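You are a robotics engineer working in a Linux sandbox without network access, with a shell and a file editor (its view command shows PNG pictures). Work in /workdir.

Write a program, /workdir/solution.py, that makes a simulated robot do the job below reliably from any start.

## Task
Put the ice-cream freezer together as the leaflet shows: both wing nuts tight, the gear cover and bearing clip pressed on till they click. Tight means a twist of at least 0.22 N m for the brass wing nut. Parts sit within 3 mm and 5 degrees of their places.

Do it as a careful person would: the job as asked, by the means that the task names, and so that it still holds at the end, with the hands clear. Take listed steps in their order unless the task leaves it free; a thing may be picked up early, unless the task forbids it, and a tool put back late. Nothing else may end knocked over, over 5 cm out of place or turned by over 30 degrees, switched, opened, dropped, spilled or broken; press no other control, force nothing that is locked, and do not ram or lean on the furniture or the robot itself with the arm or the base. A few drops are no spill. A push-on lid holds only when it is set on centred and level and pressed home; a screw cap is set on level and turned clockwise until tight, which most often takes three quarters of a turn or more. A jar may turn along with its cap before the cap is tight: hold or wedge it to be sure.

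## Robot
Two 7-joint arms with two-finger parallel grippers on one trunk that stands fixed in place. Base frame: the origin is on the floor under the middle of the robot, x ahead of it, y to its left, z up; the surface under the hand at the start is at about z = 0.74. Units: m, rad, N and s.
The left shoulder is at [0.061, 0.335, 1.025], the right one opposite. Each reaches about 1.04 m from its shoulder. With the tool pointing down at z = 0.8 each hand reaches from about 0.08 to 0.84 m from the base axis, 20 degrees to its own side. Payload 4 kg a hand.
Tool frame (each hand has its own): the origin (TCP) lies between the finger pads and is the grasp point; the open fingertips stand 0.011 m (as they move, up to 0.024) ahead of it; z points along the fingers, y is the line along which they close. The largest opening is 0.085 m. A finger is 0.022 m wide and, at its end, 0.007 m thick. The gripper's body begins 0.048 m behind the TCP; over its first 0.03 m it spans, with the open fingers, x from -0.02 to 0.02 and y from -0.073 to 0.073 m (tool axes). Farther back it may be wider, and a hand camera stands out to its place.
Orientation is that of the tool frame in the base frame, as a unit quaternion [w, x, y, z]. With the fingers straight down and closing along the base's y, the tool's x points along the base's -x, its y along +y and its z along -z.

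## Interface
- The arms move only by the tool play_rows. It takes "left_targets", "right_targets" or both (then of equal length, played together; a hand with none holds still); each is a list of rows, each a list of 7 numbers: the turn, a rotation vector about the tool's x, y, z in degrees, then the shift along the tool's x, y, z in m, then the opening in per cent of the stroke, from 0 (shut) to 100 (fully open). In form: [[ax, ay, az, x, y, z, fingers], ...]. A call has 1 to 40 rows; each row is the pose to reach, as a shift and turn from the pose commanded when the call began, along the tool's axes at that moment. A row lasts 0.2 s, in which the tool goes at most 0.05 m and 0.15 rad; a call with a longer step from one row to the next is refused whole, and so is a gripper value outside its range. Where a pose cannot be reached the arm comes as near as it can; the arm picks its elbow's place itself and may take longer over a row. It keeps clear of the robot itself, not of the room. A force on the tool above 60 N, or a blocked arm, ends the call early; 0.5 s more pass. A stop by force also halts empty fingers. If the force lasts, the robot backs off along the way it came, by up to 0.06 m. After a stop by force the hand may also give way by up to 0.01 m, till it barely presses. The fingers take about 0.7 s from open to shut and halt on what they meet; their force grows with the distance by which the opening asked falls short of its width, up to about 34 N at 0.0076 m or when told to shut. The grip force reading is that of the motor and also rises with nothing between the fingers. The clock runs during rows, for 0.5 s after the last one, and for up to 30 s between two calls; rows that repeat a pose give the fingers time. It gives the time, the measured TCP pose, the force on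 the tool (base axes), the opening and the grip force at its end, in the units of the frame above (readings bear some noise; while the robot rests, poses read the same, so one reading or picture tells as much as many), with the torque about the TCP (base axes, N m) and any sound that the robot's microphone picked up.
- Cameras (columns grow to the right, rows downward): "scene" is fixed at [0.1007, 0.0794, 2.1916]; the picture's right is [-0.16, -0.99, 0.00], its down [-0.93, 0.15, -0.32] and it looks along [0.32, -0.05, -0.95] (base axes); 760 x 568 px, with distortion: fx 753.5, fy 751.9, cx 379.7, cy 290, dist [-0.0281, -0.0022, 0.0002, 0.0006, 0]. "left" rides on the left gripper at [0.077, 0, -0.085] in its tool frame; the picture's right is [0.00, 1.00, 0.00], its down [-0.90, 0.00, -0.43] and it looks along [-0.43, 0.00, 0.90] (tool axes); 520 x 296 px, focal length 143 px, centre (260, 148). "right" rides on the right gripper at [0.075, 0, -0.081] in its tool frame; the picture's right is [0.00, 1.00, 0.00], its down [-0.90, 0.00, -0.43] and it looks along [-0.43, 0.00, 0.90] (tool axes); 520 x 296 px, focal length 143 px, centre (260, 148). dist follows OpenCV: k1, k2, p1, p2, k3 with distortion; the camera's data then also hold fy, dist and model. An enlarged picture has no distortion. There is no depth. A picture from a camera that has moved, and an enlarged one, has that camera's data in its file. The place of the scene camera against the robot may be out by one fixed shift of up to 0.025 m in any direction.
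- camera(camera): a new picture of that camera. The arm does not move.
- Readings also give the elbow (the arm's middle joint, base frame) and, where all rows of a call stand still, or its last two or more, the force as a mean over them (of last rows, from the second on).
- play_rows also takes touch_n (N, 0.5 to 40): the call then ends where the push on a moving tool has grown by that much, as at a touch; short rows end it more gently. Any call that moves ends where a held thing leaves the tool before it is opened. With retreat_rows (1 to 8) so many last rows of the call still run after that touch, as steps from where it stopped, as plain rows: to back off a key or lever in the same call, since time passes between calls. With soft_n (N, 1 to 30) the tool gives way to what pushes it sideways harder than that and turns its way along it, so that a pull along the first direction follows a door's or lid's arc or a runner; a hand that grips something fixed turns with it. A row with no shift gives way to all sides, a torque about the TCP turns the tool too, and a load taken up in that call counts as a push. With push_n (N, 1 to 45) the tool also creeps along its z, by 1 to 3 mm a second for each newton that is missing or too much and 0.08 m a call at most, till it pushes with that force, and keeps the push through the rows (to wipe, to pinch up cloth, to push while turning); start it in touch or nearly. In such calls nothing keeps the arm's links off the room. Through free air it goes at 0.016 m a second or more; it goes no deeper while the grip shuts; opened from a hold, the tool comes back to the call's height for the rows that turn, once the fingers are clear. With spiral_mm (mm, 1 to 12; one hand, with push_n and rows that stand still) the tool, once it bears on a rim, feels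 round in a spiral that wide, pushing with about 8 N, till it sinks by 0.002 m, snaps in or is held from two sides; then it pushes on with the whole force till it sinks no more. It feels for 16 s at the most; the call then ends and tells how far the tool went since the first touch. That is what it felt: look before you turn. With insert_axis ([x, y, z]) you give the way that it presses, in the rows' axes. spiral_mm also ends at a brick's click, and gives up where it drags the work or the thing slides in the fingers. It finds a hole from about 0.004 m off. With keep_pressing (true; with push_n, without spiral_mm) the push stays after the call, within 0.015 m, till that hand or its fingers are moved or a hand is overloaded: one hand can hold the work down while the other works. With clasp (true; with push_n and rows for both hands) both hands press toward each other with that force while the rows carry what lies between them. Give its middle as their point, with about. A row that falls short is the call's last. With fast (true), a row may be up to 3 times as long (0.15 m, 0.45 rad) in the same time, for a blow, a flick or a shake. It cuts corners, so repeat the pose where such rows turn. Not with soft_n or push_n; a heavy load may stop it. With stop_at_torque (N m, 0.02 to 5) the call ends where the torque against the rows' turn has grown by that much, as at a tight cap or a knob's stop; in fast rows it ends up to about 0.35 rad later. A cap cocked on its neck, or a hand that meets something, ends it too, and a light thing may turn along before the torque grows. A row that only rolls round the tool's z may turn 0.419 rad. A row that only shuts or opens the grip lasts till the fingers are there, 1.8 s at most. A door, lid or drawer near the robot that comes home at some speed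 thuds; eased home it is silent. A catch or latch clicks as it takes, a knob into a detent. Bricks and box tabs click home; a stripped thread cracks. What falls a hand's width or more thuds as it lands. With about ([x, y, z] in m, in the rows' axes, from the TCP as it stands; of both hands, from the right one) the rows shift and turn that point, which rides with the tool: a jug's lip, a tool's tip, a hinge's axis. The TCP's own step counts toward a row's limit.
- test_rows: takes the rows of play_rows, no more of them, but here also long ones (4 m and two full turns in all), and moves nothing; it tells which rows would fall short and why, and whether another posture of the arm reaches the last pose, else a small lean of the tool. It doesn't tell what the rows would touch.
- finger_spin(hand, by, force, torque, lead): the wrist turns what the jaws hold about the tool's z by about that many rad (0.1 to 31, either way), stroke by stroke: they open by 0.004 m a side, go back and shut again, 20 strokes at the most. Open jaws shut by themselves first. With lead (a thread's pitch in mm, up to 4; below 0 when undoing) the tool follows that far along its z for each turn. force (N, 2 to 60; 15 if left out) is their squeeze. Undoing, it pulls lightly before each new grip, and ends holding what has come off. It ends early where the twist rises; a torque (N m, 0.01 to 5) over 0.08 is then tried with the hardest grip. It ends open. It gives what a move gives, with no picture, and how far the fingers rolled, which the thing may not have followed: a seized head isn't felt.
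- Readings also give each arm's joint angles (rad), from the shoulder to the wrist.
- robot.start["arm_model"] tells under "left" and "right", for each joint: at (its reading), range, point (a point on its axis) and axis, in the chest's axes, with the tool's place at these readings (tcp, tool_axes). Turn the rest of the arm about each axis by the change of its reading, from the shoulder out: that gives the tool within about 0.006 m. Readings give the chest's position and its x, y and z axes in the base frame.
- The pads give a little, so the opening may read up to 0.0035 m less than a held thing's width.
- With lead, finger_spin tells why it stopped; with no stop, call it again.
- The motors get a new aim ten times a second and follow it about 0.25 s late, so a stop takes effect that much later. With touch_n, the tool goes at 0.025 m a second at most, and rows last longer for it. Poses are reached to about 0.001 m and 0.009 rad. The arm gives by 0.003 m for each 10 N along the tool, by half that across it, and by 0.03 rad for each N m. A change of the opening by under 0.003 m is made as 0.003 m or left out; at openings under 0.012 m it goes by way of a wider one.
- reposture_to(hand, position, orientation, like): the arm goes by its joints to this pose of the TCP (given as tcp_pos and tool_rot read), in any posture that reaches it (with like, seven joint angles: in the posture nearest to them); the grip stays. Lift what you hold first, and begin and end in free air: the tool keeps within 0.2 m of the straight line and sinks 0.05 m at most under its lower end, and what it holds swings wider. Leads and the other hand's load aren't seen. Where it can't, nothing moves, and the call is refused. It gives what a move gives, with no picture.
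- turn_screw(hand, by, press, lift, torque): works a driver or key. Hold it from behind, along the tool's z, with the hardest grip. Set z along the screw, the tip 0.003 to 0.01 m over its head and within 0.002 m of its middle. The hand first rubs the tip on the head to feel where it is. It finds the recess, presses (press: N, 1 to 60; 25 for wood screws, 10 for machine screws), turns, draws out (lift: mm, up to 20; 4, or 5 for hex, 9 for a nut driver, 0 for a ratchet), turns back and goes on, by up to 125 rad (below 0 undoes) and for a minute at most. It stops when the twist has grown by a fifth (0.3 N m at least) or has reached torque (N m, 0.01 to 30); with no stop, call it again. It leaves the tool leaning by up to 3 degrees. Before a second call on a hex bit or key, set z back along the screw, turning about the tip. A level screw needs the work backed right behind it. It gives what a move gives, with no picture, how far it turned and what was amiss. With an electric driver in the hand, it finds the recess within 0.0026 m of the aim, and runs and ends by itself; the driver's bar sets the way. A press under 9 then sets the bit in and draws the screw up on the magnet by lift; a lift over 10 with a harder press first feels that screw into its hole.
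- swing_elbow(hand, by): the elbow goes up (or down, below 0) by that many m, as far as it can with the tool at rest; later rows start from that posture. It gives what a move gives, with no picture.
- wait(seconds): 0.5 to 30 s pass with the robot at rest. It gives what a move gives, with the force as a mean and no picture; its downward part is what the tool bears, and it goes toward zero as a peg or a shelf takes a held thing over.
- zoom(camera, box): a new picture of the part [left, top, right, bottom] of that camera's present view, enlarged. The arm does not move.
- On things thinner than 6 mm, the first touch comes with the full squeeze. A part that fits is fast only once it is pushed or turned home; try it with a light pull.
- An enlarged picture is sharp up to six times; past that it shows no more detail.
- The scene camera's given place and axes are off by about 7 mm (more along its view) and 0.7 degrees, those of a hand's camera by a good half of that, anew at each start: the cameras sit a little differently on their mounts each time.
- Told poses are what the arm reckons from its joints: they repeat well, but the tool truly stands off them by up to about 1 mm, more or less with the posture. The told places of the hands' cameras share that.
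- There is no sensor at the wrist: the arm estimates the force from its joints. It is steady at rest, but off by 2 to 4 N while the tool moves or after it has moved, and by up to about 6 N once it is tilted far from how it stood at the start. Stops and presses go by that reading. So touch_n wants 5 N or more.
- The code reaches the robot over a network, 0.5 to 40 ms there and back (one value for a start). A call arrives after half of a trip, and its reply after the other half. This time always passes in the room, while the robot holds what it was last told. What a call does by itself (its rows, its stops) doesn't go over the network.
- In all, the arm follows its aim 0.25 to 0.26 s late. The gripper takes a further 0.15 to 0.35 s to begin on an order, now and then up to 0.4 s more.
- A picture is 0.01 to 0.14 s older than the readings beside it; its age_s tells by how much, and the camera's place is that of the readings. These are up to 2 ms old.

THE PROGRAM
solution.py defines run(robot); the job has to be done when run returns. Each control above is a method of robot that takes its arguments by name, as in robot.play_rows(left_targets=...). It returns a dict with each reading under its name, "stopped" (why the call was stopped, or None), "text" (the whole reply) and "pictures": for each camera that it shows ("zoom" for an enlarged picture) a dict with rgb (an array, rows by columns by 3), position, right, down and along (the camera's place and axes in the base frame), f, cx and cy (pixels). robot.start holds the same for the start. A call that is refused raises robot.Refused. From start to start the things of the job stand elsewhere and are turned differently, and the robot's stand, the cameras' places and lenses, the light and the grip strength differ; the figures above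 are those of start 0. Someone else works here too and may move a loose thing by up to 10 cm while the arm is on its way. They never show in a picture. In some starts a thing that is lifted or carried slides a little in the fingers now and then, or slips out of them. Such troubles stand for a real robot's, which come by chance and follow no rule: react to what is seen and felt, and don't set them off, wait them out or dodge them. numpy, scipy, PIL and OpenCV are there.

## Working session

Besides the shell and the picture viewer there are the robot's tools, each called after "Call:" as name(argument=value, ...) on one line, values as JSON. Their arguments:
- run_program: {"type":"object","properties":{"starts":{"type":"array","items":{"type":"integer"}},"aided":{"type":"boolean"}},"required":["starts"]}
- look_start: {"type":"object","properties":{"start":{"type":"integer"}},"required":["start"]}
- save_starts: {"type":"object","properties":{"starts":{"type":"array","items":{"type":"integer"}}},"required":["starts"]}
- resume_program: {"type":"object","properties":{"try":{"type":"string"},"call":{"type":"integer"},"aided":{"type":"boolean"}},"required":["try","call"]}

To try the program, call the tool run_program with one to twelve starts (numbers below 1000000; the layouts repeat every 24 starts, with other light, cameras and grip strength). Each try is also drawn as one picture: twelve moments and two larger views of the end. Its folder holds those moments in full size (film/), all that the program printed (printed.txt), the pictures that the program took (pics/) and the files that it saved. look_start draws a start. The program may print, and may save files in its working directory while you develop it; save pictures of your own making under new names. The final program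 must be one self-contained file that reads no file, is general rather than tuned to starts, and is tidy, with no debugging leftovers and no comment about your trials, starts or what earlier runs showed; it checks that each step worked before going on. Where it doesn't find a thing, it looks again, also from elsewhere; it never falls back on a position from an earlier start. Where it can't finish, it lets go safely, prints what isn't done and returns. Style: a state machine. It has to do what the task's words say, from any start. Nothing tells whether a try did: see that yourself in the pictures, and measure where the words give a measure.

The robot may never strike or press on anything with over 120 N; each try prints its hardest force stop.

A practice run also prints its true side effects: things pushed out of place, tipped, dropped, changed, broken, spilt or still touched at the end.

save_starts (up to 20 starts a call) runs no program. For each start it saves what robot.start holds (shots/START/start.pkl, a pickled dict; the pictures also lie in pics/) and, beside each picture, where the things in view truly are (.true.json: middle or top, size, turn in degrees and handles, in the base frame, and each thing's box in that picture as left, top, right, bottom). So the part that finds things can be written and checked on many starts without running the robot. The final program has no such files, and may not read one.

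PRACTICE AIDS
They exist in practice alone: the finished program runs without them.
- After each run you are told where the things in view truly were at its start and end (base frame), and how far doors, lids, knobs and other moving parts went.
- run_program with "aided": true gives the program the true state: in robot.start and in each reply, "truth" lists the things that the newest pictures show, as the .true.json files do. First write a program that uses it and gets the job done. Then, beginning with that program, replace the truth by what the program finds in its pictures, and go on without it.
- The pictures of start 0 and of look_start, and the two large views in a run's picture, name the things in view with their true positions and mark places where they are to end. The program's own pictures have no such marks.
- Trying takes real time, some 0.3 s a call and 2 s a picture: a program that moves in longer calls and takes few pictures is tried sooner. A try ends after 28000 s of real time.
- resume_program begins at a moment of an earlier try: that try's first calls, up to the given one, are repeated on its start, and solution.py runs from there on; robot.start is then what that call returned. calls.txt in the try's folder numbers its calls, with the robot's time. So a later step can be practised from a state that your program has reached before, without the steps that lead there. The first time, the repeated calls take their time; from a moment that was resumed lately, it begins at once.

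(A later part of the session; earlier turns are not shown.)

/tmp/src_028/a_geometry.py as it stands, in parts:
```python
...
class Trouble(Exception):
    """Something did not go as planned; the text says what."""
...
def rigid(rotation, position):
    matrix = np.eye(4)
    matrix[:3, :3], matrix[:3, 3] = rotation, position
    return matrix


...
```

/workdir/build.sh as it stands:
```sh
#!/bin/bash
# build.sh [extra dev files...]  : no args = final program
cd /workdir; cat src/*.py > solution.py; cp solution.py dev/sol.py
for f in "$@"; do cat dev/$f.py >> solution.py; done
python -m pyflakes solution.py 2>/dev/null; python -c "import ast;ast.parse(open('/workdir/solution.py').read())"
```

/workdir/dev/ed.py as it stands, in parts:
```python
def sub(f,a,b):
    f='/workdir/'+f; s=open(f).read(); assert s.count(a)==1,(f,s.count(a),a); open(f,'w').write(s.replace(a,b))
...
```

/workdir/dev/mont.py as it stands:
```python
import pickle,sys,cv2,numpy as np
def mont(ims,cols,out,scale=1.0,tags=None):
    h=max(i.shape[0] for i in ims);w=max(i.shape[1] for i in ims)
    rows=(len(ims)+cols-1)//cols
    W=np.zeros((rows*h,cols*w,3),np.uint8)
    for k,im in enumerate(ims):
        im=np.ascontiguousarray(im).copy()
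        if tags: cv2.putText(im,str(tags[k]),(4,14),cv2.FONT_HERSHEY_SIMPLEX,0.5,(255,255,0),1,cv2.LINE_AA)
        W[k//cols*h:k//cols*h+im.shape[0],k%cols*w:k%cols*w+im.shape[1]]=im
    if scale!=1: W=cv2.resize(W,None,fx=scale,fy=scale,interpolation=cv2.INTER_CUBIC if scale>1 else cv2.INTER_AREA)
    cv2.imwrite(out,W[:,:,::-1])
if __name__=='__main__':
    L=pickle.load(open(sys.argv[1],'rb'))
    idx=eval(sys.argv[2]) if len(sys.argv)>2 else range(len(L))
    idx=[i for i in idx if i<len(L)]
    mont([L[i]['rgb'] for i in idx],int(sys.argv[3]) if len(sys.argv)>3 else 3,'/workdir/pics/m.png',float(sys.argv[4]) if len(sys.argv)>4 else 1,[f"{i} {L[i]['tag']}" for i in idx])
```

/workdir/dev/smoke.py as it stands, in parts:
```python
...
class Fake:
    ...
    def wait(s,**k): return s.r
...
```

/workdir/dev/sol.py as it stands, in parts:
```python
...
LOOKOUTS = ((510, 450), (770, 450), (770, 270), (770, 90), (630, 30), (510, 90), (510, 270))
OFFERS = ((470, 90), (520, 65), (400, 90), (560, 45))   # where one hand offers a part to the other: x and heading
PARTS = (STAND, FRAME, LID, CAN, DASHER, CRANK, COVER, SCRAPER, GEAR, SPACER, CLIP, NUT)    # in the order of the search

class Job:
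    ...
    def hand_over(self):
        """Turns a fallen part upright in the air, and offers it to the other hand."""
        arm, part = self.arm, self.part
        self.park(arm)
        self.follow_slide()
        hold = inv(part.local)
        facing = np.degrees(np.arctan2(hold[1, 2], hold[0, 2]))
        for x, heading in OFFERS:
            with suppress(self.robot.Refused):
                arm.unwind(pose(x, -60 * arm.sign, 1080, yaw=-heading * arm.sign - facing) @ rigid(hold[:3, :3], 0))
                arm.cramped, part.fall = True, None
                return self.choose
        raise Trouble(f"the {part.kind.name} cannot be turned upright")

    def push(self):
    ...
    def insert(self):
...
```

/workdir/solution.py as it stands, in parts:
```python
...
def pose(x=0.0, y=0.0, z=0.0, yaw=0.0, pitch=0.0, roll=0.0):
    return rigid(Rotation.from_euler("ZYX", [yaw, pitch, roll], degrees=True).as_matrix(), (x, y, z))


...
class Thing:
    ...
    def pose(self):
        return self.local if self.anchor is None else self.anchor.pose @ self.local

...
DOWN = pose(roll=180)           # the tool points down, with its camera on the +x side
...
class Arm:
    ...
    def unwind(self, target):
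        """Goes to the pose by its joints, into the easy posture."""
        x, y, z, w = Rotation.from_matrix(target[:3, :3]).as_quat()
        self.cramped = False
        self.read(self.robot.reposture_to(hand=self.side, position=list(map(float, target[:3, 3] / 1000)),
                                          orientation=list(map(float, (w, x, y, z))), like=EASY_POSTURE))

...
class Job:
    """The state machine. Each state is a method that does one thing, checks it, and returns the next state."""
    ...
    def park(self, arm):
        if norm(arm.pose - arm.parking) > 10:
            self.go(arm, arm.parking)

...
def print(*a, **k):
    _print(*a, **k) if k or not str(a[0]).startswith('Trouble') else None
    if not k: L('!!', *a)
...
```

```bash
cd /workdir; cat > dev/offerprobe.py <<'EOF'


def run(robot):
    job = Job(robot); log = open('probe.txt', 'w', buffering=1)
    for arm in job.arms:
        arm.unwind(arm.parking)
    arm = job.arms[0]; texts = {}
    for camera_up in (True, False):
        for rise in (-40, -20, 0, 10, 20, 35):
            line = ''
            for x, y, z, heading in ((470, -60, 1080, 90), (520, -60, 1080, 65), (560, -60, 1080, 45), (600, -100, 1100, 45), (470, -160, 1100, 80), (560, -160, 1120, 60)):
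                T = pose(x, y * arm.sign, z, yaw=-heading * arm.sign, pitch=-90 - rise) @ DOWN @ pose(yaw=0 if camera_up else 180)
                try:
                    arm.unwind(T)
                    r = robot.wait(seconds=0.5)
                    line += f" ok(el {np.round(1000*np.array(r['left_elbow'])).astype(int)} miss {norm((arm.pose - T)[:3, 3]):.0f})"
                    try:
                        arm.unwind(arm.parking)
                    except robot.Refused as e:
                        line += ' BACK-REFUSED'; job.park(arm); arm.unwind(arm.parking)
                except robot.Refused as e:
                    line += f' R{texts.setdefault(str(e)[:260], len(texts))}'
            print('up' if camera_up else 'down', rise, line, file=log)
    for t, i in texts.items(): print(i, t, file=log)
EOF
./build.sh offerprobe; tail -3 solution.py
```

```text
                    line += f' R{texts.setdefault(str(e)[:260], len(texts))}'
            print('up' if camera_up else 'down', rise, line, file=log)
    for t, i in texts.items(): print(i, t, file=log)
```

Call:
run_program(starts=[263], aided=true)

```text
start 263: the program ran to its end; ended at 492 s after 146 calls; force stops 0; side effects: none; picture: runs/029_start263/film.png
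truly, at the start (base frame, m): wooden freezer tub middle [0.65, 0.034, 0.827], turned -91.0 degrees; cream cylinder middle [0.831, 0.015, 0.802], turned 57.0 degrees; dasher middle [0.622, 0.258, 0.82], turned -104.0 degrees; white scraper middle [0.733, 0.391, 0.804], turned -69.0 degrees; white scraper middle [0.709, 0.454, 0.804], turned 111.0 degrees; cylinder lid middle [0.843, 0.209, 0.749], turned -151.0 degrees; blue gear frame middle [0.774, -0.27, 0.76], turned -84.0 degrees; black spacer middle [0.6, 0.45, 0.753], turned -8.0 degrees; black spacer middle [0.819, 0.453, 0.753], turned -37.0 degrees; brass crown gear middle [0.603, -0.253, 0.751], turned -91.0 degrees; freezer crank middle [0.51, -0.207, 0.751], turned 166.0 degrees; brass wing nut middle [0.495, -0.091, 0.751], turned -169.0 degrees; brass wing nut middle [0.666, -0.492, 0.751], turned -134.0 degrees; blue gear cover middle [0.784, -0.175, 0.754], turned -83.0 degrees; black bearing clip middle [0.608, -0.356, 0.75], turned -96.0 degrees
truly, at the end (base frame, m): wooden freezer tub middle [0.65, 0.034, 0.827], turned -91.0 degrees; cream cylinder middle [0.831, 0.015, 0.802], turned 57.0 degrees; dasher middle [0.622, 0.258, 0.82], turned -104.0 degrees; white scraper middle [0.733, 0.391, 0.804], turned -69.0 degrees; white scraper middle [0.709, 0.454, 0.804], turned 111.0 degrees; cylinder lid middle [0.843, 0.209, 0.749], turned -151.0 degrees; blue gear frame middle [0.774, -0.27, 0.76], turned -84.0 degrees; black spacer middle [0.6, 0.45, 0.753], turned -8.0 degrees; black spacer middle [0.819, 0.453, 0.753], turned -37.0 degrees; brass crown gear middle [0.603, -0.253, 0.751], turned -91.0 degrees; freezer crank middle [0.51, -0.207, 0.751], turned 166.0 degrees; brass wing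 nut middle [0.495, -0.091, 0.751], turned -169.0 degrees; brass wing nut middle [0.666, -0.492, 0.751], turned -134.0 degrees; blue gear cover middle [0.784, -0.175, 0.754], turned -83.0 degrees; black bearing clip middle [0.608, -0.356, 0.75], turned -96.0 degrees
```

```bash
cd /workdir; cat runs/029_start263/probe.txt | sed 's/ miss [0-9]*//g; s/  */ /g'; grep -n "choose scraper\|hand_over\|PLAN.*scraper\|reposture" runs/028_start263/log.txt | sed -n '1,40p' | cut -c1-250 | tail -22
```

```text
up -40 ok(el [ 269 396 1384]) ok(el [ 198 325 1422]) ok(el [ 245 357 1402]) ok(el [ 258 310 1396]) ok(el [ 230 292 1408]) ok(el [ 215 244 1407])
up -20 ok(el [ 347 505 1278]) ok(el [ 310 466 1335]) ok(el [ 225 323 1412]) ok(el [ 236 291 1405]) ok(el [ 364 420 1302]) ok(el [ 300 347 1370])
up 0 ok(el [ 387 530 1198]) ok(el [ 420 532 1106]) ok(el [ 405 417 1250]) ok(el [ 361 345 1319]) ok(el [ 420 438 1214]) ok(el [ 407 392 1255])
up 10 R0 R0 R0 R0 R0 R0
up 20 R0 R0 R0 R0 R0 R0
up 35 R0 R0 R0 R0 R0 R0
down -40 ok(el [ 177 168 1395]) ok(el [ 155 239 1425]) ok(el [ 305 399 1360]) ok(el [ 348 368 1330]) ok(el [ 166 204 1412]) ok(el [ 166 172 1400])
down -20 ok(el [ 278 389 1380]) ok(el [ 348 500 1280]) ok(el [ 135 174 1408]) ok(el [ 160 178 1404]) ok(el [ 316 383 1355]) ok(el [ 199 228 1409])
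down 0 ok(el [ 379 506 1236]) ok(el [ 421 532 1104]) ok(el [ 381 390 1291]) ok(el [ 189 93 1348]) ok(el [ 336 329 1343]) ok(el [ 431 410 1206])
down 10 R0 R0 R0 R0 R0 R0
down 20 R0 R0 R0 R0 R0 R0
down 35 R0 R0 R0 R0 R0 R0
0 it found no way there; nothing moved
175:[ 96  219.0]   l reposture_to {'position': [0.4, 0.45, 1.08], 'orientation': [0.0, 1.0, 0.0, 0.0], 'like': [-0.33, 0.15, 0.0, 1.55, 0.0, 1.4, 0.33]} (400.0 449.9 1080.4 0.2 0.0 -0.2)  F(1 0 0) Tz0.05 w20.8 J80,20,1443  
354:[189  364.0] == choose scraper
355:[189  364.0]   PLAN left  scraper cost 1.0 (708.7 455.8 861.9 -69.1 -9.0 -0.0) -> (651.9 57.3 877.5 -90.0 -5.0 -0.0) cpu 0.1
374:[202  385.8]   l reposture_to {'position': [0.4, 0.45, 1.08], 'orientation': [0.0, 1.0, 0.0, 0.0], 'like': [-0.33, 0.15, 0.0, 1.55, 0.0, 1.4, 0.33]} (399.8 449.9 1080.3 -0.1 0.1 -0.3)  F(3 -1 1) Tz0.10 w22.9 J81,21,1442  
454:[231  417.3] == choose scraper
455:[231  417.3]   PLAN left  scraper cost 1.7 (730.3 397.5 863.1 -69.3 -6.0 -0.0) -> (651.8 14.1 878.2 -89.8 -10.0 -0.0) cpu 0.0
510:[271  494.2] == choose scraper
511:[271  494.2]   PLAN left reloc scraper cost 4.6 (664.6 201.6 767.7 -86.2 -30.0 -0.0) -> (664.6 201.6 767.7 -86.2 -30.0 -0.0) cpu 0.1
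529:[281  509.5] == hand_over scraper
542:[291  526.7]   l reposture_to {'position': [0.4, 0.45, 1.08], 'orientation': [0.0, 1.0, 0.0, 0.0], 'like': [-0.33, 0.15, 0.0, 1.55, 0.0, 1.4, 0.33]} (400.0 450.3 1080.0 0.2 -0.1 0.1)  F(2 -1 2) Tz0.08 w19.9 J80,20,1443  
619:[320  560.0] == choose scraper
620:[320  560.0]   PLAN left reloc scraper cost 0.2 (514.5 387.6 765.3 -58.9 0.0 -0.0) -> (514.5 387.6 765.3 -58.9 0.0 -0.0) cpu 0.0
639:[331  608.4] == hand_over scraper
644:[334  620.2]   l reposture_to {'position': [0.47, -0.06, 1.08], 'orientation': [0.45, 0.55, -0.55, 0.45], 'like': [-0.33, 0.15, 0.0, 1.55, 0.0, 1.4, 0.33]} (470.1 -60.0 1080.5 -89.7 -78.9 -0.3)  F(3 3 0) Tz-0.72 w6.1 J18,102,1211  
645:[334  620.2] == choose scraper
646:[334  620.2]   PLAN right  scraper cost 2.6 (469.9 -94.0 1155.4 90.0 -19.9 -0.2) -> (651.9 47.1 879.0 90.0 -20.0 -0.0) cpu 0.1
658:[344  640.1]   l reposture_to {'position': [0.4, 0.45, 1.08], 'orientation': [0.0, 1.0, 0.0, 0.0], 'like': [-0.33, 0.15, 0.0, 1.55, 0.0, 1.4, 0.33]} (400.4 449.8 1080.2 0.0 0.0 0.1)  F(2 -1 -0) Tz0.18 w19.9 J80,19,1442  
775:[423  740.4]   l reposture_to {'position': [0.4, 0.45, 1.08], 'orientation': [0.0, 1.0, 0.0, 0.0], 'like': [-0.33, 0.15, 0.0, 1.55, 0.0, 1.4, 0.33]} (399.3 450.6 1080.3 0.1 0.0 -0.0)  F(2 -0 2) Tz-0.03 w46.8 J80,20,1443  
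1169:[694 1163.1]   l reposture_to {'position': [0.4, 0.45, 1.08], 'orientation': [0.0, 1.0, 0.0, 0.0], 'like': [-0.33, 0.15, 0.0, 1.55, 0.0, 1.4, 0.33]} (400.1 450.2 1080.7 -0.1 0.1 -0.0)  F(2 0 1) Tz0.13 w56.1 J81,20,1442  
1341:[832 1376.8]   r reposture_to {'position': [0.4, -0.45, 1.08], 'orientation': [0.0, 1.0, 0.0, 0.0], 'like': [-0.33, 0.15, 0.0, 1.55, 0.0, 1.4, 0.33]} (399.8 -449.5 1080.1 0.2 -0.1 -0.2)  F(1 -0 -1) Tz-0.15 w56.7 J80,19,1443  
1362:[846 1397.0]   r reposture_to {'position': [0.4, -0.45, 1.08], 'orientation': [0.0, 1.0, 0.0, 0.0], 'like': [-0.33, 0.15, 0.0, 1.55, 0.0, 1.4, 0.33]} (399.5 -450.3 1080.3 -0.1 0.0 0.2)  F(1 0 -4) Tz0.00 w26.0 J80,20,1443  
1478:[925 1546.0]   r reposture_to {'position': [0.4, -0.45, 1.08], 'orientation': [0.0, 1.0, 0.0, 0.0], 'like': [-0.33, 0.15, 0.0, 1.55, 0.0, 1.4, 0.33]} (399.7 -450.1 1079.6 0.1 -0.0 0.1)  F(1 1 -3) Tz0.13 w31.9 J80,20,1443  
```

```bash
cd /workdir; cat > dev/across.py <<'EOF'
import re,glob,sys,numpy as np
sys.path.insert(0,'/workdir/dev')
from sol import *
rows=[]
for f in glob.glob('/workdir/runs/02[34-8]_*/log.txt'):
    for l in open(f):
        m=re.match(r'\[\s*(\d+)\s+[\d.]+\]\s+([lr]) (\d+)r (\{.*?\})? ?\(([^)]*)\) e\(([^)]*)\)',l)
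        if not m or m.group(4): continue
        if 'held thing' in l: continue
        p=list(map(float,m.group(5).split())); e=np.array(list(map(float,m.group(6).split())))
        T=pose(*p)@DOWN; s=1 if m.group(2)=='l' else -1
        w=T[:3,3]-309.5*T[:3,2]-np.array([60,335*s,1025]); b=-s*np.degrees(np.arctan2(w[1],w[0]))
        if b>40: rows.append((b,norm(w),w[2],norm(e[:3]),norm(e[3:]),f.split('/')[-2],m.group(1),m.group(2),p,'STOP' if 'stopped' in l else ''))
rows.sort(key=lambda r:-r[0])
print(len(rows))
for lo in range(40,70,3):
    r=[x for x in rows if lo<=x[0]<lo+3]
    if r: print(lo,len(r),'bad',sum(x[3]>5 for x in r),'wrist z',int(min(x[2] for x in r)),int(max(x[2] for x in r)))
for r in rows:
    if r[3]>6 or r[0]>53: print('%.0f len %.0f z %.0f e %.1f %.1f'%r[:5],*r[5:8],np.round(r[8]).astype(int),r[9])
EOF
python3 dev/across.py | head -70; grep -n "PLAN.*reloc scraper" runs/027_start129/log.txt | cut -c1-200;  grep -n "FIT.*scraper" runs/027_start129/log.txt | sed -n '30,50p' | cut -c1-170
```

```text
1160
40 470 bad 9 wrist z -39 361
43 191 bad 0 wrist z 14 385
46 78 bad 0 wrist z 44 384
49 109 bad 4 wrist z -2 384
52 121 bad 1 wrist z -34 385
55 127 bad 6 wrist z 23 384
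58 25 bad 0 wrist z 9 384
61 15 bad 0 wrist z -39 82
64 21 bad 0 wrist z 0 201
71 len 641 z 10 e 0.4 0.3 026_start208 370 l [ 476 -214  815 -165   45    0] 
71 len 639 z -37 e 3.5 0.3 026_start208 376 l [ 477 -214  768 -164   45    1] 
71 len 638 z -1 e 0.5 0.0 026_start208 377 l [ 478 -213  804 -164   45    1] 
67 len 696 z 25 e 0.1 0.0 028_start262 522 l [ 448 -367  769  -28  -25    0] 
67 len 697 z 50 e 0.6 0.2 028_start262 525 l [ 448 -367  795  -28  -25    0] 
67 len 696 z 31 e 0.3 0.2 028_start262 524 l [ 448 -367  776  -28  -25    0] 
67 len 699 z 56 e 0.4 0.2 028_start262 516 l [ 449 -367  801  -28  -25    0] 
67 len 696 z 51 e 0.6 0.4 028_start262 518 l [ 448 -368  796  -29  -25    0] 
67 len 700 z 57 e 0.5 0.1 023_start118 544 l [ 450 -367  801  -28  -25    0] 
67 len 697 z 50 e 0.5 0.1 023_start118 553 l [ 448 -367  795  -29  -25    0] 
67 len 695 z 25 e 0.1 0.1 023_start118 550 l [ 448 -367  770  -29  -25    0] 
67 len 696 z 52 e 1.2 0.2 023_start118 546 l [ 449 -367  796  -29  -25    0] 
67 len 694 z 32 e 0.9 0.0 023_start118 552 l [ 448 -366  776  -29  -25    0] 
66 len 725 z 201 e 0.7 0.1 026_start208 369 l [ 479 -213  964 -124   30   12] 
65 len 630 z 68 e 0.4 0.2 025_start203 480 r [451 211 812  -9 -25   0] 
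65 len 642 z 49 e 0.7 0.4 025_start203 345 r [458 210 794 -14 -25   0] 
65 len 639 z 22 e 0.3 0.0 025_start203 349 r [457 210 766 -14 -25   0] 
65 len 639 z 29 e 0.3 0.0 025_start203 351 r [457 211 773 -14 -25   0] 
65 len 639 z 46 e 0.6 0.0 025_start203 352 r [457 210 791 -14 -25   0] 
65 len 640 z 55 e 0.7 0.1 025_start203 343 r [457 209 800 -15 -25   0] 
64 len 576 z 23 e 0.9 0.3 024_start97 255 l [453 -79 795  36 -35   0] 
64 len 578 z 27 e 2.8 0.4 024_start97 253 l [454 -79 799  36 -35   0] 
64 len 576 z 24 e 0.9 0.0 024_start97 261 l [453 -79 794  36 -34   0] 
64 len 575 z -0 e 0.2 0.0 024_start97 259 l [452 -79 770  36 -34   0] 
63 len 639 z -4 e 0.8 0.1 026_start209 328 l [ 538 -127  805 -149   46    1] 
63 len 639 z -40 e 3.8 0.5 026_start209 327 l [ 538 -126  768 -150   46    1] 
63 len 639 z 6 e 1.0 0.3 026_start209 321 l [ 538 -126  812 -149   45    1] 
63 len 688 z 47 e 0.6 0.0 026_start208 368 l [ 485 -213  792   30  -25    0] 
63 len 687 z 23 e 0.6 0.5 026_start208 365 l [ 485 -213  768   30  -25    0] 
63 len 690 z 47 e 0.5 0.2 026_start208 361 l [ 484 -213  792   30  -25    0] 
63 len 688 z 30 e 0.2 0.2 026_start208 367 l [ 485 -213  775   30  -25    0] 
63 len 658 z 10 e 0.5 0.0 025_start201 331 r [513  97 815 135  45   0] 
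63 len 658 z -34 e 0.9 0.0 025_start201 330 r [514  96 771 135  45   0] 
63 len 657 z 11 e 0.8 0.3 025_start201 324 r [513  96 816 135  45   0] 
63 len 693 z 51 e 2.5 0.1 026_start208 359 l [ 489 -212  796   30  -25    0] 
62 len 680 z -2 e 0.7 0.2 025_start201 552 r [567 157 804 148  45  -1] 
62 len 681 z -38 e 4.4 0.4 025_start201 551 r [568 157 769 148  45  -1] 
62 len 679 z 6 e 1.1 0.2 025_start201 545 r [568 157 812 149  45  -1] 
62 len 687 z 82 e 2.9 0.3 025_start201 544 r [571 157 888 148  45  -1] 
61 len 596 z 55 e 0.2 0.3 024_start115 237 r [464 117 800 -30 -25   0] 
61 len 595 z 28 e 0.2 0.0 024_start115 241 r [464 117 773 -30 -25   0] 
61 len 596 z 53 e 0.7 0.1 024_start115 243 r [464 117 797 -30 -25   0] 
60 len 597 z 64 e 1.2 0.4 024_start115 235 r [465 117 807 -30 -25   0] 
60 len 725 z 383 e 0.6 0.2 024_start97 189 l [ 383 -232 1100    0   -3   -6] 
60 len 672 z 50 e 0.3 0.3 024_start97 184 l [ 428 -255  768  -88   -2    6] 
60 len 674 z 75 e 0.7 0.0 024_start97 186 l [ 428 -255  792  -88   -2    6] 
60 len 676 z 85 e 1.8 0.4 024_start97 178 l [ 429 -255  803  -88   -2    6] 
60 len 677 z 81 e 0.3 0.3 024_start97 180 l [ 428 -255  798  -87   -2    6] 
59 len 704 z 35 e 0.5 0.0 025_start203 305 l [ 571 -250  792    8  -30    0] 
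59 len 703 z 10 e 0.2 0.0 025_start203 302 l [ 571 -250  766    8  -30    0] 
59 len 703 z 16 e 0.7 0.0 025_start203 304 l [ 571 -250  773    8  -30    0] 
59 len 707 z 39 e 0.9 0.5 025_start203 298 l [ 572 -250  796    8  -30    0] 
59 len 723 z 384 e 0.7 0.2 024_start99 112 r [ 375  191 1100    0    0    0] 
59 len 701 z 41 e 4.6 0.3 025_start203 296 l [ 572 -247  797    6  -30    0] 
59 len 464 z 60 e 0.6 0.2 027_start134 338 r [451  60 816   0 -30   0] 
59 len 718 z 384 e 0.5 0.4 024_start99 248 r [ 373  185 1100    0    0    0] 
59 len 459 z 14 e 3.3 0.3 027_start134 344 r [451  59 771   0 -30   0] 
59 len 460 z 44 e 0.2 0.1 027_start134 345 r [451  59 801   0 -30   0] 
59 len 722 z 384 e 0.9 0.2 024_start99 220 r [ 375  188 1100    0    0    0] 
58 len 723 z 192 e 0.7 0.2 025_start201 323 r [516 104 965 110  35  -6] 
602:[354  641.4]   PLAN left reloc scraper cost 4.5 (653.8 93.4 767.8 67.5 20.0 -0.0) -> (653.8 93.4 767.8 67.5 20.0 -0.0) cpu 0.1
716:[406  720.2]   PLAN left reloc scraper cost 3.7 (654.9 97.6 767.9 -110.3 -25.0 -0.0) -> (654.9 97.6 767.9 -110.3 -25.0 -0.0) cpu 0.1
815:[450  812.4]   PLAN left reloc scraper cost 2.9 (730.4 102.9 766.2 -89.6 -5.0 -0.0) -> (730.4 102.9 766.2 -89.6 -5.0 -0.0) cpu 0.0
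908:[490  899.1]   PLAN left reloc scraper cost 0.0 (922.1 120.3 767.5 15.0 -45.0 -0.0) -> (757.9 164.3 767.5 15.0 -45.0 -0.0) cpu 0.5
918:[493  937.8]   PLAN left reloc scraper cost 0.0 (930.6 136.3 768.6 -0.0 -35.0 -0.0) -> (872.6 120.8 768.6 -0.0 -35.0 -0.0) cpu 0.1
1159:[594 1120.6]   PLAN right reloc scraper cost 0.0 (935.2 -212.2 767.5 45.0 -45.0 -0.0) -> (765.2 -212.2 767.5 45.0 -45.0 -0.0) cpu 0.6
1168:[596 1156.3]   PLAN right reloc scraper cost 0.0 (959.6 -198.2 767.5 -15.0 -45.0 -0.0) -> (899.6 -198.2 767.5 -15.0 -45.0 -0.0) cpu 0.1
1177:[598 1164.6]   PLAN right reloc scraper cost 0.0 (948.5 -177.9 768.2 30.0 -40.0 -0.0) -> (828.3 -298.1 768.2 30.0 -40.0 -0.0) cpu 0.7
1186:[600 1171.1]   PLAN right reloc scraper cost 4.3 (892.0 -190.3 767.6 0.3 -30.0 -0.0) -> (892.0 -190.3 767.6 0.3 -30.0 -0.0) cpu 0.0
1272:[634 1220.9]   PLAN right reloc scraper cost 0.1 (593.5 -472.4 765.3 31.5 0.0 -0.0) -> (593.5 -472.4 765.3 31.5 0.0 -0.0) cpu 0.0
1358:[668 1296.3]   PLAN left reloc scraper cost 3.8 (730.3 102.8 766.2 90.5 5.0 -0.0) -> (730.3 102.8 766.2 90.5 5.0 -0.0) cpu 0.0
505:[313  563.4]   FIT#151 scraper [91, 92, 90] share 0.80 d(0.3 0.1 0.0 -0.1 0.2 0.0) (613.9 29.6 747.5 -22.2 14.0 90.0) 
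507:[313  563.4]   FIT#152 scraper [] share 0.00 d(0.0 0.0 -0.0 0.0 -0.0 0.0) (-66.1 0.0 751.0 0.0 -78.8 0.0) 
509:[313  563.4]   FIT#153 scraper [96, 97, 95] share 0.52 d(-0.0 0.0 -0.0 -0.0 -0.0 0.0) (908.3 -247.8 759.4 -86.6 90.0 0.0) 
549:[316  600.1]   FIT#171 scraper [101] share 0.78 d(-0.7 -0.2 0.0 -0.0 -0.0 0.4) (707.9 279.6 850.5 -70.3 4.0 0.1) 
551:[318  601.3]   FIT#172 scraper [102] share 0.79 d(0.2 -0.1 0.0 -0.0 -0.0 0.3) (707.9 279.4 850.5 -70.0 4.0 0.1) 
556:[322  605.2]   FIT#173 scraper [103] share 0.64 d(0.3 -0.7 0.0 -0.0 0.0 2.1) (707.3 278.9 850.4 -67.9 4.0 0.3) 
568:[330  615.5]   FIT#177 scraper [106] share 0.72 d(-0.0 -0.0 0.0 -0.0 -0.4 -0.0) (629.3 -91.0 988.7 -98.7 -0.2 0.2) 
569:[330  615.5]   FIT#178 scraper [106] share 0.77 d(-0.6 -0.1 -2.7 -0.4 13.6 -2.9) (629.4 -90.5 985.9 -101.7 13.8 -0.5) 
597:[354  641.4]   FIT#181 scraper [107, 108] share 0.71 d(0.7 -0.1 0.0 0.0 0.0 -1.6) (628.7 -91.4 875.7 -100.3 0.0 0.0) 
598:[354  641.4]   FIT#182 scraper [107, 108] share 0.75 d(-0.3 0.0 0.0 0.0 0.0 -1.9) (628.7 -91.1 870.2 -100.6 0.0 0.0) 
599:[354  641.4]   FIT#183 scraper [107, 108] share 0.77 d(-0.3 -0.0 0.0 0.0 0.0 -1.9) (628.8 -90.8 865.7 -100.6 0.0 0.0) 
606:[357  652.4]   FIT#184 scraper [110] share 0.76 d(-0.3 -0.1 0.6 0.0 -0.2 0.0) (613.1 29.2 747.5 -22.6 14.0 90.0) 
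607:[357  652.4]   FIT#185 scraper [110] share 0.48 d(49.2 -12.3 -57.9 27.2 109.2 -0.0) (648.3 113.9 747.5 -22.5 14.0 -90.0) 
608:[357  652.4]   FIT#186 scraper [110] share 0.76 d(44.6 11.1 -22.7 -16.3 65.4 0.0) (613.1 29.2 747.5 -22.6 14.0 90.0) 
609:[357  652.4]   FIT#187 scraper [110] share 0.35 d(14.2 39.3 -71.6 -119.8 -0.0 -23.7) (663.1 108.5 750.9 -122.1 -78.8 0.0) 
610:[357  652.4]   FIT#188 scraper [110] share 0.42 d(0.0 -47.0 -74.6 118.9 0.0 -0.0) (665.1 116.2 759.4 61.1 90.0 0.0) 
612:[359  656.4]   FIT#189 scraper [111] share 0.75 d(-0.2 -0.1 0.4 0.0 -0.0 -0.0) (612.8 28.9 747.5 -22.7 14.0 90.0) 
617:[363  660.5]   FIT#190 scraper [112] share 0.67 d(-2.0 -0.5 -0.8 0.3 -1.1 -0.0) (611.2 30.4 747.5 -23.8 14.0 90.0) 
623:[367  668.3]   FIT#191 scraper [113] share 0.13 d(-0.0 0.0 0.0 -0.0 -0.0 -0.0) (339.6 465.6 1036.8 -86.7 13.8 110.2) 
624:[367  668.3]   FIT#192 scraper [113] share 0.36 d(-2.6 18.8 -0.1 -16.9 -2.6 0.4) (333.3 463.5 1054.6 -89.5 13.9 92.6) 
630:[370  674.1]   FIT#193 scraper [114] share 0.24 d(0.0 -0.0 0.0 0.0 0.0 -0.0) (612.6 28.4 793.4 -22.8 13.8 89.9) Traceback (most recent call last):
  File "/workdir/dev/across.py", line 20, in <module>
    if r[3]>6 or r[0]>53: print('%.0f len %.0f z %.0f e %.1f %.1f'%r[:5],*r[5:8],np.round(r[8]).astype(int),r[9])
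                          ~~~~~^^^^^^^^^^^^^^^^^^^^^^^^^^^^^^^^^^^^^^^^^^^^^^^^^^^^^^^^^^^^^^^^^^^^^^^^^^^^^^^^^^
BrokenPipeError: [Errno 32] Broken pipe
```

```bash
cd /workdir; python3 - <<'EOF'
import sys; sys.path.insert(0,'dev')
from ed import *
sub(J,'''        facing = np.degrees(np.arctan2(hold[1, 2], hold[0, 2]))
        for x, heading in OFFERS:
            with suppress(self.robot.Refused):
                arm.unwind(pose(x, -60 * arm.sign, 1080, yaw=-heading * arm.sign - facing) @ rigid(hold[:3, :3], 0))
                arm.cramped, part.fall = True, None
                return self.choose
        raise Trouble(f"the {part.kind.name} cannot be turned upright")
''','''        facing, rising = np.degrees([np.arctan2(hold[1, 2], hold[0, 2]), np.arcsin(hold[2, 2])])
        offer = pose(470, -60 * arm.sign, 1080, yaw=-90 * arm.sign, pitch=max(rising, 0))    # the tool cannot point upward
        arm.unwind(offer @ pose(yaw=-facing) @ rigid(hold[:3, :3], 0))
        arm.cramped, part.fall = True, None
        return self.choose
''')
sub(J,'''OFFERS = ((470, 90), (520, 65), (400, 90), (560, 45))   # where one hand offers a part to the other: x and heading
''','')
EOF
grep -n "def pose" -A8 src/a_geometry.py; grep -n "def upright" -A8 src/a_geometry.py; python3 dev/mkresume.py 028_start263 271; ./build.sh hook resume stopafter; grep -n "" runs/028_start263/calls.txt | sed -n '268,274p'
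```

```text
34:def pose(x=0.0, y=0.0, z=0.0, yaw=0.0, pitch=0.0, roll=0.0):
35-    return rigid(Rotation.from_euler("ZYX", [yaw, pitch, roll], degrees=True).as_matrix(), (x, y, z))
36-
37-
38-def twist(change):
39-    """The pose made by a shift (first three numbers) and a rotation vector (last three)."""
40-    return rigid(Rotation.from_rotvec(change[3:], degrees=True).as_matrix(), change[:3])
41-
42-
59:def upright(matrix):
60-    return pose(*matrix[:3, 3], yaw=yaw_of(matrix))
61-
62-
63-def angle_between(a, b):
64-    return np.degrees(np.arccos(np.clip((a * b).sum(-1) / (norm(a, axis=-1) * norm(b, axis=-1)), -1, 1)))
65-
66-
67-def wrap(angle, period=360.0):
todo 11
268:268 493.0 s play_rows
269:269 493.1 s zoom
270:270 494.2 s play_rows
271:271 494.2 s zoom
272:272 498.2 s play_rows
273:273 498.2 s zoom
274:274 502.8 s play_rows
```

Call:
resume_program(try="028_start263", call=271, aided=true)

```text
start 263: the program ran to its end; ended at 661 s after 51 calls; force stops 0; side effects: ic scraper1 is still touched; ic scraper1 does not stay where it was left; picture: runs/030_start263/film.png
truly, at the start (base frame, m): wooden freezer tub middle [0.65, 0.034, 0.827], turned -91.0 degrees; cream cylinder middle [0.831, 0.015, 0.802], turned 57.0 degrees; dasher middle [0.622, 0.258, 0.82], turned -104.0 degrees; white scraper middle [0.733, 0.391, 0.804], turned -69.0 degrees; white scraper middle [0.709, 0.454, 0.804], turned 111.0 degrees; cylinder lid middle [0.843, 0.209, 0.749], turned -151.0 degrees; blue gear frame middle [0.774, -0.27, 0.76], turned -84.0 degrees; black spacer middle [0.6, 0.45, 0.753], turned -8.0 degrees; black spacer middle [0.819, 0.453, 0.753], turned -37.0 degrees; brass crown gear middle [0.603, -0.253, 0.751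], turned -91.0 degrees; freezer crank middle [0.51, -0.207, 0.751], turned 166.0 degrees; brass wing nut middle [0.495, -0.091, 0.751], turned -169.0 degrees; brass wing nut middle [0.666, -0.492, 0.751], turned -134.0 degrees; blue gear cover middle [0.784, -0.175, 0.754], turned -83.0 degrees; black bearing clip middle [0.608, -0.356, 0.75], turned -96.0 degrees
truly, at the end (base frame, m): wooden freezer tub middle [0.652, 0.029, 0.827], turned -92.0 degrees; cream cylinder middle [0.652, 0.029, 0.814], turned 81.0 degrees; dasher middle [0.653, 0.027, 0.836], turned -90.0 degrees; white scraper middle [0.652, 0.002, 0.82], turned -90.0 degrees; white scraper middle [0.669, 0.193, 0.78], turned -88.0 degrees; cylinder lid middle [0.843, 0.209, 0.749], turned -151.0 degrees; blue gear frame middle [0.774, -0.27, 0.76], turned -84.0 degrees; black spacer middle [0.6, 0.45, 0.753], turned -8.0 degrees; black spacer middle [0.819, 0.453, 0.753], turned -37.0 degrees; brass crown gear middle [0.603, -0.253, 0.751], turned -91.0 degrees; freezer crank middle [0.51, -0.207, 0.751], turned 166.0 degrees; brass wing nut middle [0.495, -0.091, 0.751], turned -169.0 degrees; brass wing nut middle [0.666, -0.492, 0.751], turned -134.0 degrees; blue gear cover middle [0.784, -0.175, 0.754], turned -83.0 degrees; black bearing clip middle [0.608, -0.356, 0.75], turned -96.0 degrees; drying stand middle [0.721, 0.423, 0.792], turned -70.0 degrees
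Not done: scraper, lid, spacer, spacer, gear frame, wing nut, wing nut, crown gear, crank, gear cover, bearing clip
left 11 t 661.2
```

```bash
cd /workdir; python3 dev/lg.py 030_start263 0 60 "" 220 | grep -v "LOCATE" | cut -c1-220 | head -110
```

```text
0 == wake cream cylinder
0 == choose scraper
0 PLAN left reloc scraper cost 4.6 (664.6 201.6 767.7 -86.2 -30.0 0) -> (664.6 201.6 767.7 -86.2 -30.0 0) cpu 0.1
0 == approach scraper
1 l 12r  (663.9 201.5 810.0 -86.1 -30.2 -0.2) e(-0.7 -0.1 0) F(2 0 1) Tz-0.24 w20.4 J54,102,1262  
2 FIT#0 scraper [0] share 0.84 d(0.1 0.4 -0.3 -0.2) (669.4 124.0 751.0 93.6 -78.8 0) TRUE (663 214 763) yaw 94 tilt 79
3 l 2r  (664.5 202.7 804.2 -86.1 -29.6 -0.3) e(0.1 0.8 0.2) F(2) Tz-0.24 w20.4 J54,102,1259  
4 FIT#1 scraper [1] share 0.85 d(0 0 -0.2 0) (669.3 124.2 751.0 93.7 -78.8 0) TRUE (663 214 763) yaw 94 tilt 79
4 == grasp scraper
5 l 6r t (664.6 201.7 775.1 -86.3 -30.1 0.3) e(0.3 -0.4 -0.6) F(1 -0 0) Tz-0.26 w20.4 J50,104,1243  
6 l 3r t (664.7 201.7 767.2 -86.8 -30.1 0.2) e(0.4 -0.4 -0.5) F(2 -1 0) Tz-0.20 w20.4 J50,105,1237  
7 l 2r  (664.7 201.7 768.1 -86.8 -30.1 0.2) e(0 0 0.9) F(2 -1 0) Tz-0.21 w6.1 J50,105,1238  
8 FIT#2 scraper [2] share 0.82 d(0 0.1 0.1 -0.3 0 -0.1) (669.2 124.1 751.0 93.4 -78.8 0) TRUE (662 214 762) yaw 96 tilt 80
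8 == lift scraper
9 l 3r  (664.5 201.9 774.7 -86.8 -30.1 0.2) e(-0.2 0.2 -0.4) F(2) Tz-0.34 w6.1 J51,104,1242  
10 l 4r  (664.7 201.9 794.0 -86.8 -30.1 0.2) e(0 0.2 0.9) F(2 1 1) Tz-0.30 w6.1 J53,103,1252  
10 == hand_over scraper
11 l 29r  (399.6 448.7 1079.9 -0.1) e(-0.4 -1.3 -0.1) F(2 -0 1) Tz0.20 w6.1 J80,21,1443  
12 FIT#3 scraper [3] share 0.06 d(0 0 0 0) (458.3 448.5 1026.1 0.4 -71.1 179.6) TRUE (401 449 988) yaw 0 tilt 169
12 FIT#4 scraper [3] share 0.21 d(34.3 1.1 0.9 -0.8 31.0 0.3) (470.2 447.5 1058.3 179.6 -77.9 -0.3) TRUE (401 449 988) yaw 0 tilt 169
12 held scraper (0 0 0 0) true (-57 0 -38) tilt 169 cpu 0.4
13 l reposture_to {position: [0.47, -0.06, 1.08], orientation: [-0.5, -0.5, 0.5, -0.5], like: [-0.33, 0.15, 0, 1.55, 0, 1.4, 0.33]} (470.1 -60.3 1080.0 -135.0 -89.7 45.0)  F(4 4 -1) Tz-0.87 w6.1 J15,123,1120  
13 == choose scraper
13 PLAN right  scraper cost 2.7 (469.8 -125.5 1148.6 89.9 -39.1 -0.1) -> (652.1 47.1 879.0 89.8 -20.0 0) cpu 0
13 == approach scraper
14 r 28r  (469.5 -125.3 1184.3 89.6 -39.3 0.2) e(-0.3 0.2 -0.5) F(1 -4 -2) Tz0.10 w22.9 J101,102,1421  
15 FIT#5 scraper [4] share 0.47 d(-1.3 2.3 0 0 0 -8.1) (467.5 -115.6 1138.0 81.3 -18.9 2.7) TRUE (468 -65 1078) yaw 92 tilt 82
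16 r 4r  (466.6 -126.8 1178.3 80.3 -38.5 3.3) e(0.2 -0.1 -0.1) F(2 -2 -1) Tz0.39 w22.9 J97,96,1426  
17 FIT#6 scraper [5] share 0.51 d(1.0 -1.5 0 0 0 4.6) (469.2 -114.8 1138.3 86.2 -19.1 1.1) TRUE (468 -65 1078) yaw 92 tilt 82
18 r 3r  (468.8 -126.2 1178.5 86.0 -39.2 0.9) e(0.1 -0.2 -0.1) F(1 -3 -2) Tz0.16 w22.9 J98,100,1423  
19 FIT#7 scraper [6] share 0.48 d(-1.8 1.1 0 0 0 -3.7) (468.0 -116.5 1137.7 82.2 -19.0 2.4) TRUE (468 -65 1078) yaw 92 tilt 82
20 r 3r  (467.1 -127.2 1177.8 80.9 -39.1 3.3) e(0 0.4 -0.3) F(2 -3 -3) Tz0.18 w22.9 J97,97,1426  
21 FIT#8 scraper [7] share 0.50 d(0.8 -1.1 0 0 0 4.0) (469.3 -115.8 1137.9 86.5 -19.1 1.0) TRUE (468 -65 1078) yaw 92 tilt 82
22 r 3r  (468.5 -127.1 1178.6 86.2 -39.0 1.4) e(-0.3 -0.1 0.3) F(1 -2 -3) Tz0.18 w22.9 J99,100,1423  
22 !! Trouble: the scraper is not where it was
22 == recover scraper
23 r 2r  (468.5 -127.0 1178.6 86.2 -39.0 1.4) e(0 0.1 0) F(1 -2 -3) Tz0.19 w22.9 J99,100,1423  
24 r 5r  (468.3 -127.4 1239.3 86.2 -38.9 1.3) e(-0.2 -0.4 0) F(2 -2 -3) Tz0.22 w22.9 J107,93,1423  
25 r reposture_to {position: [0.4, -0.45, 1.08], orientation: [0, 1.0, 0, 0], like: [-0.33, 0.15, 0, 1.55, 0, 1.4, 0.33]} (400.1 -449.7 1080.3 -0.1)  F(1 -1 -3) Tz0.04 w22.9 J80,19,1443  
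26 l reposture_to {position: [0.4, 0.45, 1.08], orientation: [0, 1.0, 0, 0], like: [-0.33, 0.15, 0, 1.55, 0, 1.4, 0.33]} (400.4 450.6 1080.8 -0.2 0.2 0)  F(2 -2 0) Tz0.14 w6.1 J81,19,1442  
26 == put_back scraper
27 l 28r  (666.7 209.1 829.7 -87.5 -30.2 4.1) e(3.6 7.1 15.1) F(-5 8 26) Tz-0.44 w6.3 J49,96,1270  
27 !! Trouble: the left arm could not reach its goal
27 == recover scraper
28 l 14r  (664.4 201.8 1000.3 -87.4 -30.1 4.0) e(-2.3 -7.3 -14.3) F(3 -0 -2) Tz-0.39 w6.1 J69,87,1336  
29 l reposture_to {position: [0.4, 0.45, 1.08], orientation: [0, 1.0, 0, 0], like: [-0.33, 0.15, 0, 1.55, 0, 1.4, 0.33]} (400.3 450.1 1080.6 0.1 0.1 0.1)  F(3 -1 1) Tz0.15 w6.1 J81,20,1442  
29 == put_back scraper
30 l 28r  (664.2 206.6 827.7 -88.1 -30.4 4.3) e(1.1 4.6 13.1) F(-3 8 21) Tz-0.49 w6.1 J48,97,1270  
30 !! Trouble: the left arm could not reach its goal
30 == recover scraper
31 l 15r  (664.1 200.1 1002.4 -87.8 -30.1 3.9) e(-0.1 -6.5 -12.3) F(2 1 0) Tz-0.27 w6.1 J70,87,1334  
32 l reposture_to {position: [0.4, 0.45, 1.08], orientation: [0, 1.0, 0, 0], like: [-0.33, 0.15, 0, 1.55, 0, 1.4, 0.33]} (399.6 449.9 1080.1 0.2 -0.1 -0.2)  F(2 0 2) Tz-0.03 w6.1 J80,20,1443  
32 == put_back scraper
33 l 28r  (663.7 208.0 822.8 -87.9 -30.0 4.1) e(0.6 6.0 8.2) F(-2 9 17) Tz-0.42 w6.1 J48,96,1268  
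33 !! Trouble: the left arm could not reach its goal
33 == recover scraper
34 l 15r  (663.2 201.6 1005.4 -87.9 -29.8 3.9) e(-0.5 -6.4 -9.2) F(1 -0 -1) Tz-0.28 w6.1 J70,86,1335  
35 l reposture_to {position: [0.4, 0.45, 1.08], orientation: [0, 1.0, 0, 0], like: [-0.33, 0.15, 0, 1.55, 0, 1.4, 0.33]} (400.3 450.1 1080.4 0 0.2 -0.1)  F(2 -1 1) Tz0.23 w6.1 J81,20,1442  
35 == put_back scraper
36 l 28r  (665.1 206.5 823.5 -87.9 -30.4 4.4) e(2.0 4.5 8.9) F(-2 6 14) Tz-0.37 w6.1 J47,96,1267  
36 !! Trouble: the left arm could not reach its goal
36 == recover scraper
37 l 15r  (664.8 201.6 1005.7 -87.8 -30.0 4.2) e(-0.3 -4.9 -8.9) F(1 1 1) Tz-0.33 w6.1 J70,87,1336  
38 l reposture_to {position: [0.4, 0.45, 1.08], orientation: [0, 1.0, 0, 0], like: [-0.33, 0.15, 0, 1.55, 0, 1.4, 0.33]} (400.2 449.9 1080.4 -0.2)  F(1 -1 1) Tz0.15 w6.1 J80,20,1442  
38 == put_back scraper
39 l 28r  (665.5 206.2 822.6 -87.5 -30.4 4.1) e(2.4 4.2 8.0) F(-3 6 14) Tz-0.19 w6.1 J48,97,1267  
39 !! Trouble: the left arm could not reach its goal
39 == recover scraper
40 l 15r  (664.6 202.0 1006.5 -87.5 -30.0 4.0) e(-0.9 -4.2 -8.1) F(1 1 1) Tz-0.26 w6.1 J70,86,1336  
41 l reposture_to {position: [0.4, 0.45, 1.08], orientation: [0, 1.0, 0, 0], like: [-0.33, 0.15, 0, 1.55, 0, 1.4, 0.33]} (400.2 449.7 1080.2 0.1 0.1 0)  F(2 0 1) Tz0.14 w6.1 J80,19,1442  
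41 == put_back scraper
42 l 28r  (664.3 204.5 823.4 -87.9 -30.4 4.3) e(1.2 2.5 8.8) F(-2 4 14) Tz-0.33 w6.1 J48,96,1267  
42 !! Trouble: the left arm could not reach its goal
42 == recover scraper
43 l 15r  (663.6 200.4 1006.8 -87.9 -30.1 4.1) e(-0.7 -4.1 -7.9) F(2 0 1) Tz-0.30 w6.1 J70,87,1337  
44 l reposture_to {position: [0.4, 0.45, 1.08], orientation: [0, 1.0, 0, 0], like: [-0.33, 0.15, 0, 1.55, 0, 1.4, 0.33]} (399.3 450.3 1080.3 0)  F(3 -1 2) Tz0.11 w6.1 J80,20,1443  
44 == put_back scraper
45 l 28r  (664.7 205.1 821.6 -87.8 -30.4 4.1) e(1.6 3.1 7.0) F(-0 5 12) Tz-0.42 w6.1 J48,97,1267  
45 !! Trouble: the left arm could not reach its goal
45 == recover scraper
46 l 15r  (664.4 200.5 1007.7 -87.7 -30.1 4.1) e(-0.3 -4.6 -6.9) F(0 -1 -1) Tz-0.29 w6.1 J71,86,1335  
47 l reposture_to {position: [0.4, 0.45, 1.08], orientation: [0, 1.0, 0, 0], like: [-0.33, 0.15, 0, 1.55, 0, 1.4, 0.33]} (399.4 450.2 1080.3 -0.1 0.1 0)  F(1 -0 0) Tz0.23 w6.1 J80,20,1443  
47 == put_back scraper
48 l 28r  (665.6 204.2 821.5 -87.6 -30.7 4.5) e(2.5 2.2 6.9) F(-1 4 10) Tz-0.32 w6.1 J47,96,1266  
48 !! Trouble: the left arm could not reach its goal
48 == give_up scraper
48 == recover scraper
49 l 15r  (666.4 200.3 1008.0 -87.7 -30.1 3.9) e(0.8 -3.9 -6.7) F(1 1 0) Tz-0.31 w6.1 J71,86,1334  
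50 l reposture_to {position: [0.4, 0.45, 1.08], orientation: [0, 1.0, 0, 0], like: [-0.33, 0.15, 0, 1.55, 0, 1.4, 0.33]} (400.2 449.8 1080.2 -0.1 0.1 -0.1)  F(3 0 2) Tz0.17 w6.1 J81,20,1442  
50 == put_back scraper
51 l 28r  (665.4 209.2 826.3 -87.6 -30.0 4.3) e(2.3 7.2 11.7) F(-2 8 20) Tz-0.36 w6.1 J48,96,1269  
51 !! Not done: scraper, lid, spacer, spacer, gear frame, wing nut, wing nut, crown gear, crank, gear cover, bearing clip
51 !! left 11 t 661.2
```

```bash
cd /workdir; python3 dev/sv.py 030_start263 "[2,3,4,7]" -2x0.8; grep -n "FIT.*scraper\|held scraper" runs/028_start263/log.txt | sed -n '/\[33[0-9]/p' | cut -c1-170;  grep -h -A4 "== hand_over" runs/02[4-8]_*/log.txt | grep "FIT" | cut -c1-150 | head -40
```

```text
641:[333  613.1]   FIT#225 scraper [120] share 0.77 d(-0.2 -0.1 -0.0 0.1 -0.2 0.0) (465.7 448.1 1065.5 -179.8 -79.1 -0.5) 
642:[333  613.1]   FIT#226 scraper [120] share 0.78 d(-0.4 -0.2 -0.1 0.1 -0.7 -0.0) (465.7 448.2 1065.3 -179.9 -79.6 -0.4) 
643:[333  613.1]   held scraper (0.0 -0.0 0.0 -0.0 -0.0 0.0)  cpu 0.6
649:[336  626.0]   FIT#227 scraper [121] share 0.81 d(-1.5 0.1 0.0 -0.0 0.0 0.5) (469.8 -88.4 1142.1 90.4 0.1 -0.2) 
651:[338  627.2]   FIT#228 scraper [122] share 0.82 d(-0.1 -0.2 0.0 -0.0 0.0 0.1) (470.0 -88.4 1142.1 90.5 0.1 -0.2) 
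[367  668.3]   FIT#191 scraper [113] share 0.13 d(-0.0 0.0 0.0 -0.0 -0.0 -0.0) (339.6 465.6 1036.8 -86.7 13.8 110.2) 
[367  668.3]   FIT#192 scraper [113] share 0.36 d(-2.6 18.8 -0.1 -16.9 -2.6 0.4) (333.3 463.5 1054.6 -89.5 13.9 92.6) 
[205  358.8]   FIT#103 scraper [69] share 0.68 d(-0.3 -0.1 -0.0 0.1 -0.2 0.0) (466.9 450.3 1065.7 179.4 -78.8 0.4) 
[205  358.8]   FIT#104 scraper [69] share 0.72 d(-0.6 -0.3 -0.2 0.2 -1.3 -0.0) (466.9 450.4 1065.3 179.1 -79.9 0.8) 
[283  515.9]   FIT#184 scraper [102] share 0.08 d(0.0 0.0 0.0 -0.0 0.0 0.0) (459.2 449.8 1025.3 0.9 -71.5 178.2) 
[283  515.9]   FIT#185 scraper [102] share 0.23 d(32.3 0.5 1.4 -0.0 27.8 0.3) (470.7 449.5 1055.5 177.4 -80.6 1.8) 
[333  613.1]   FIT#225 scraper [120] share 0.77 d(-0.2 -0.1 -0.0 0.1 -0.2 0.0) (465.7 448.1 1065.5 -179.8 -79.1 -0.5) 
[333  613.1]   FIT#226 scraper [120] share 0.78 d(-0.4 -0.2 -0.1 0.1 -0.7 -0.0) (465.7 448.2 1065.3 -179.9 -79.6 -0.4) 
```

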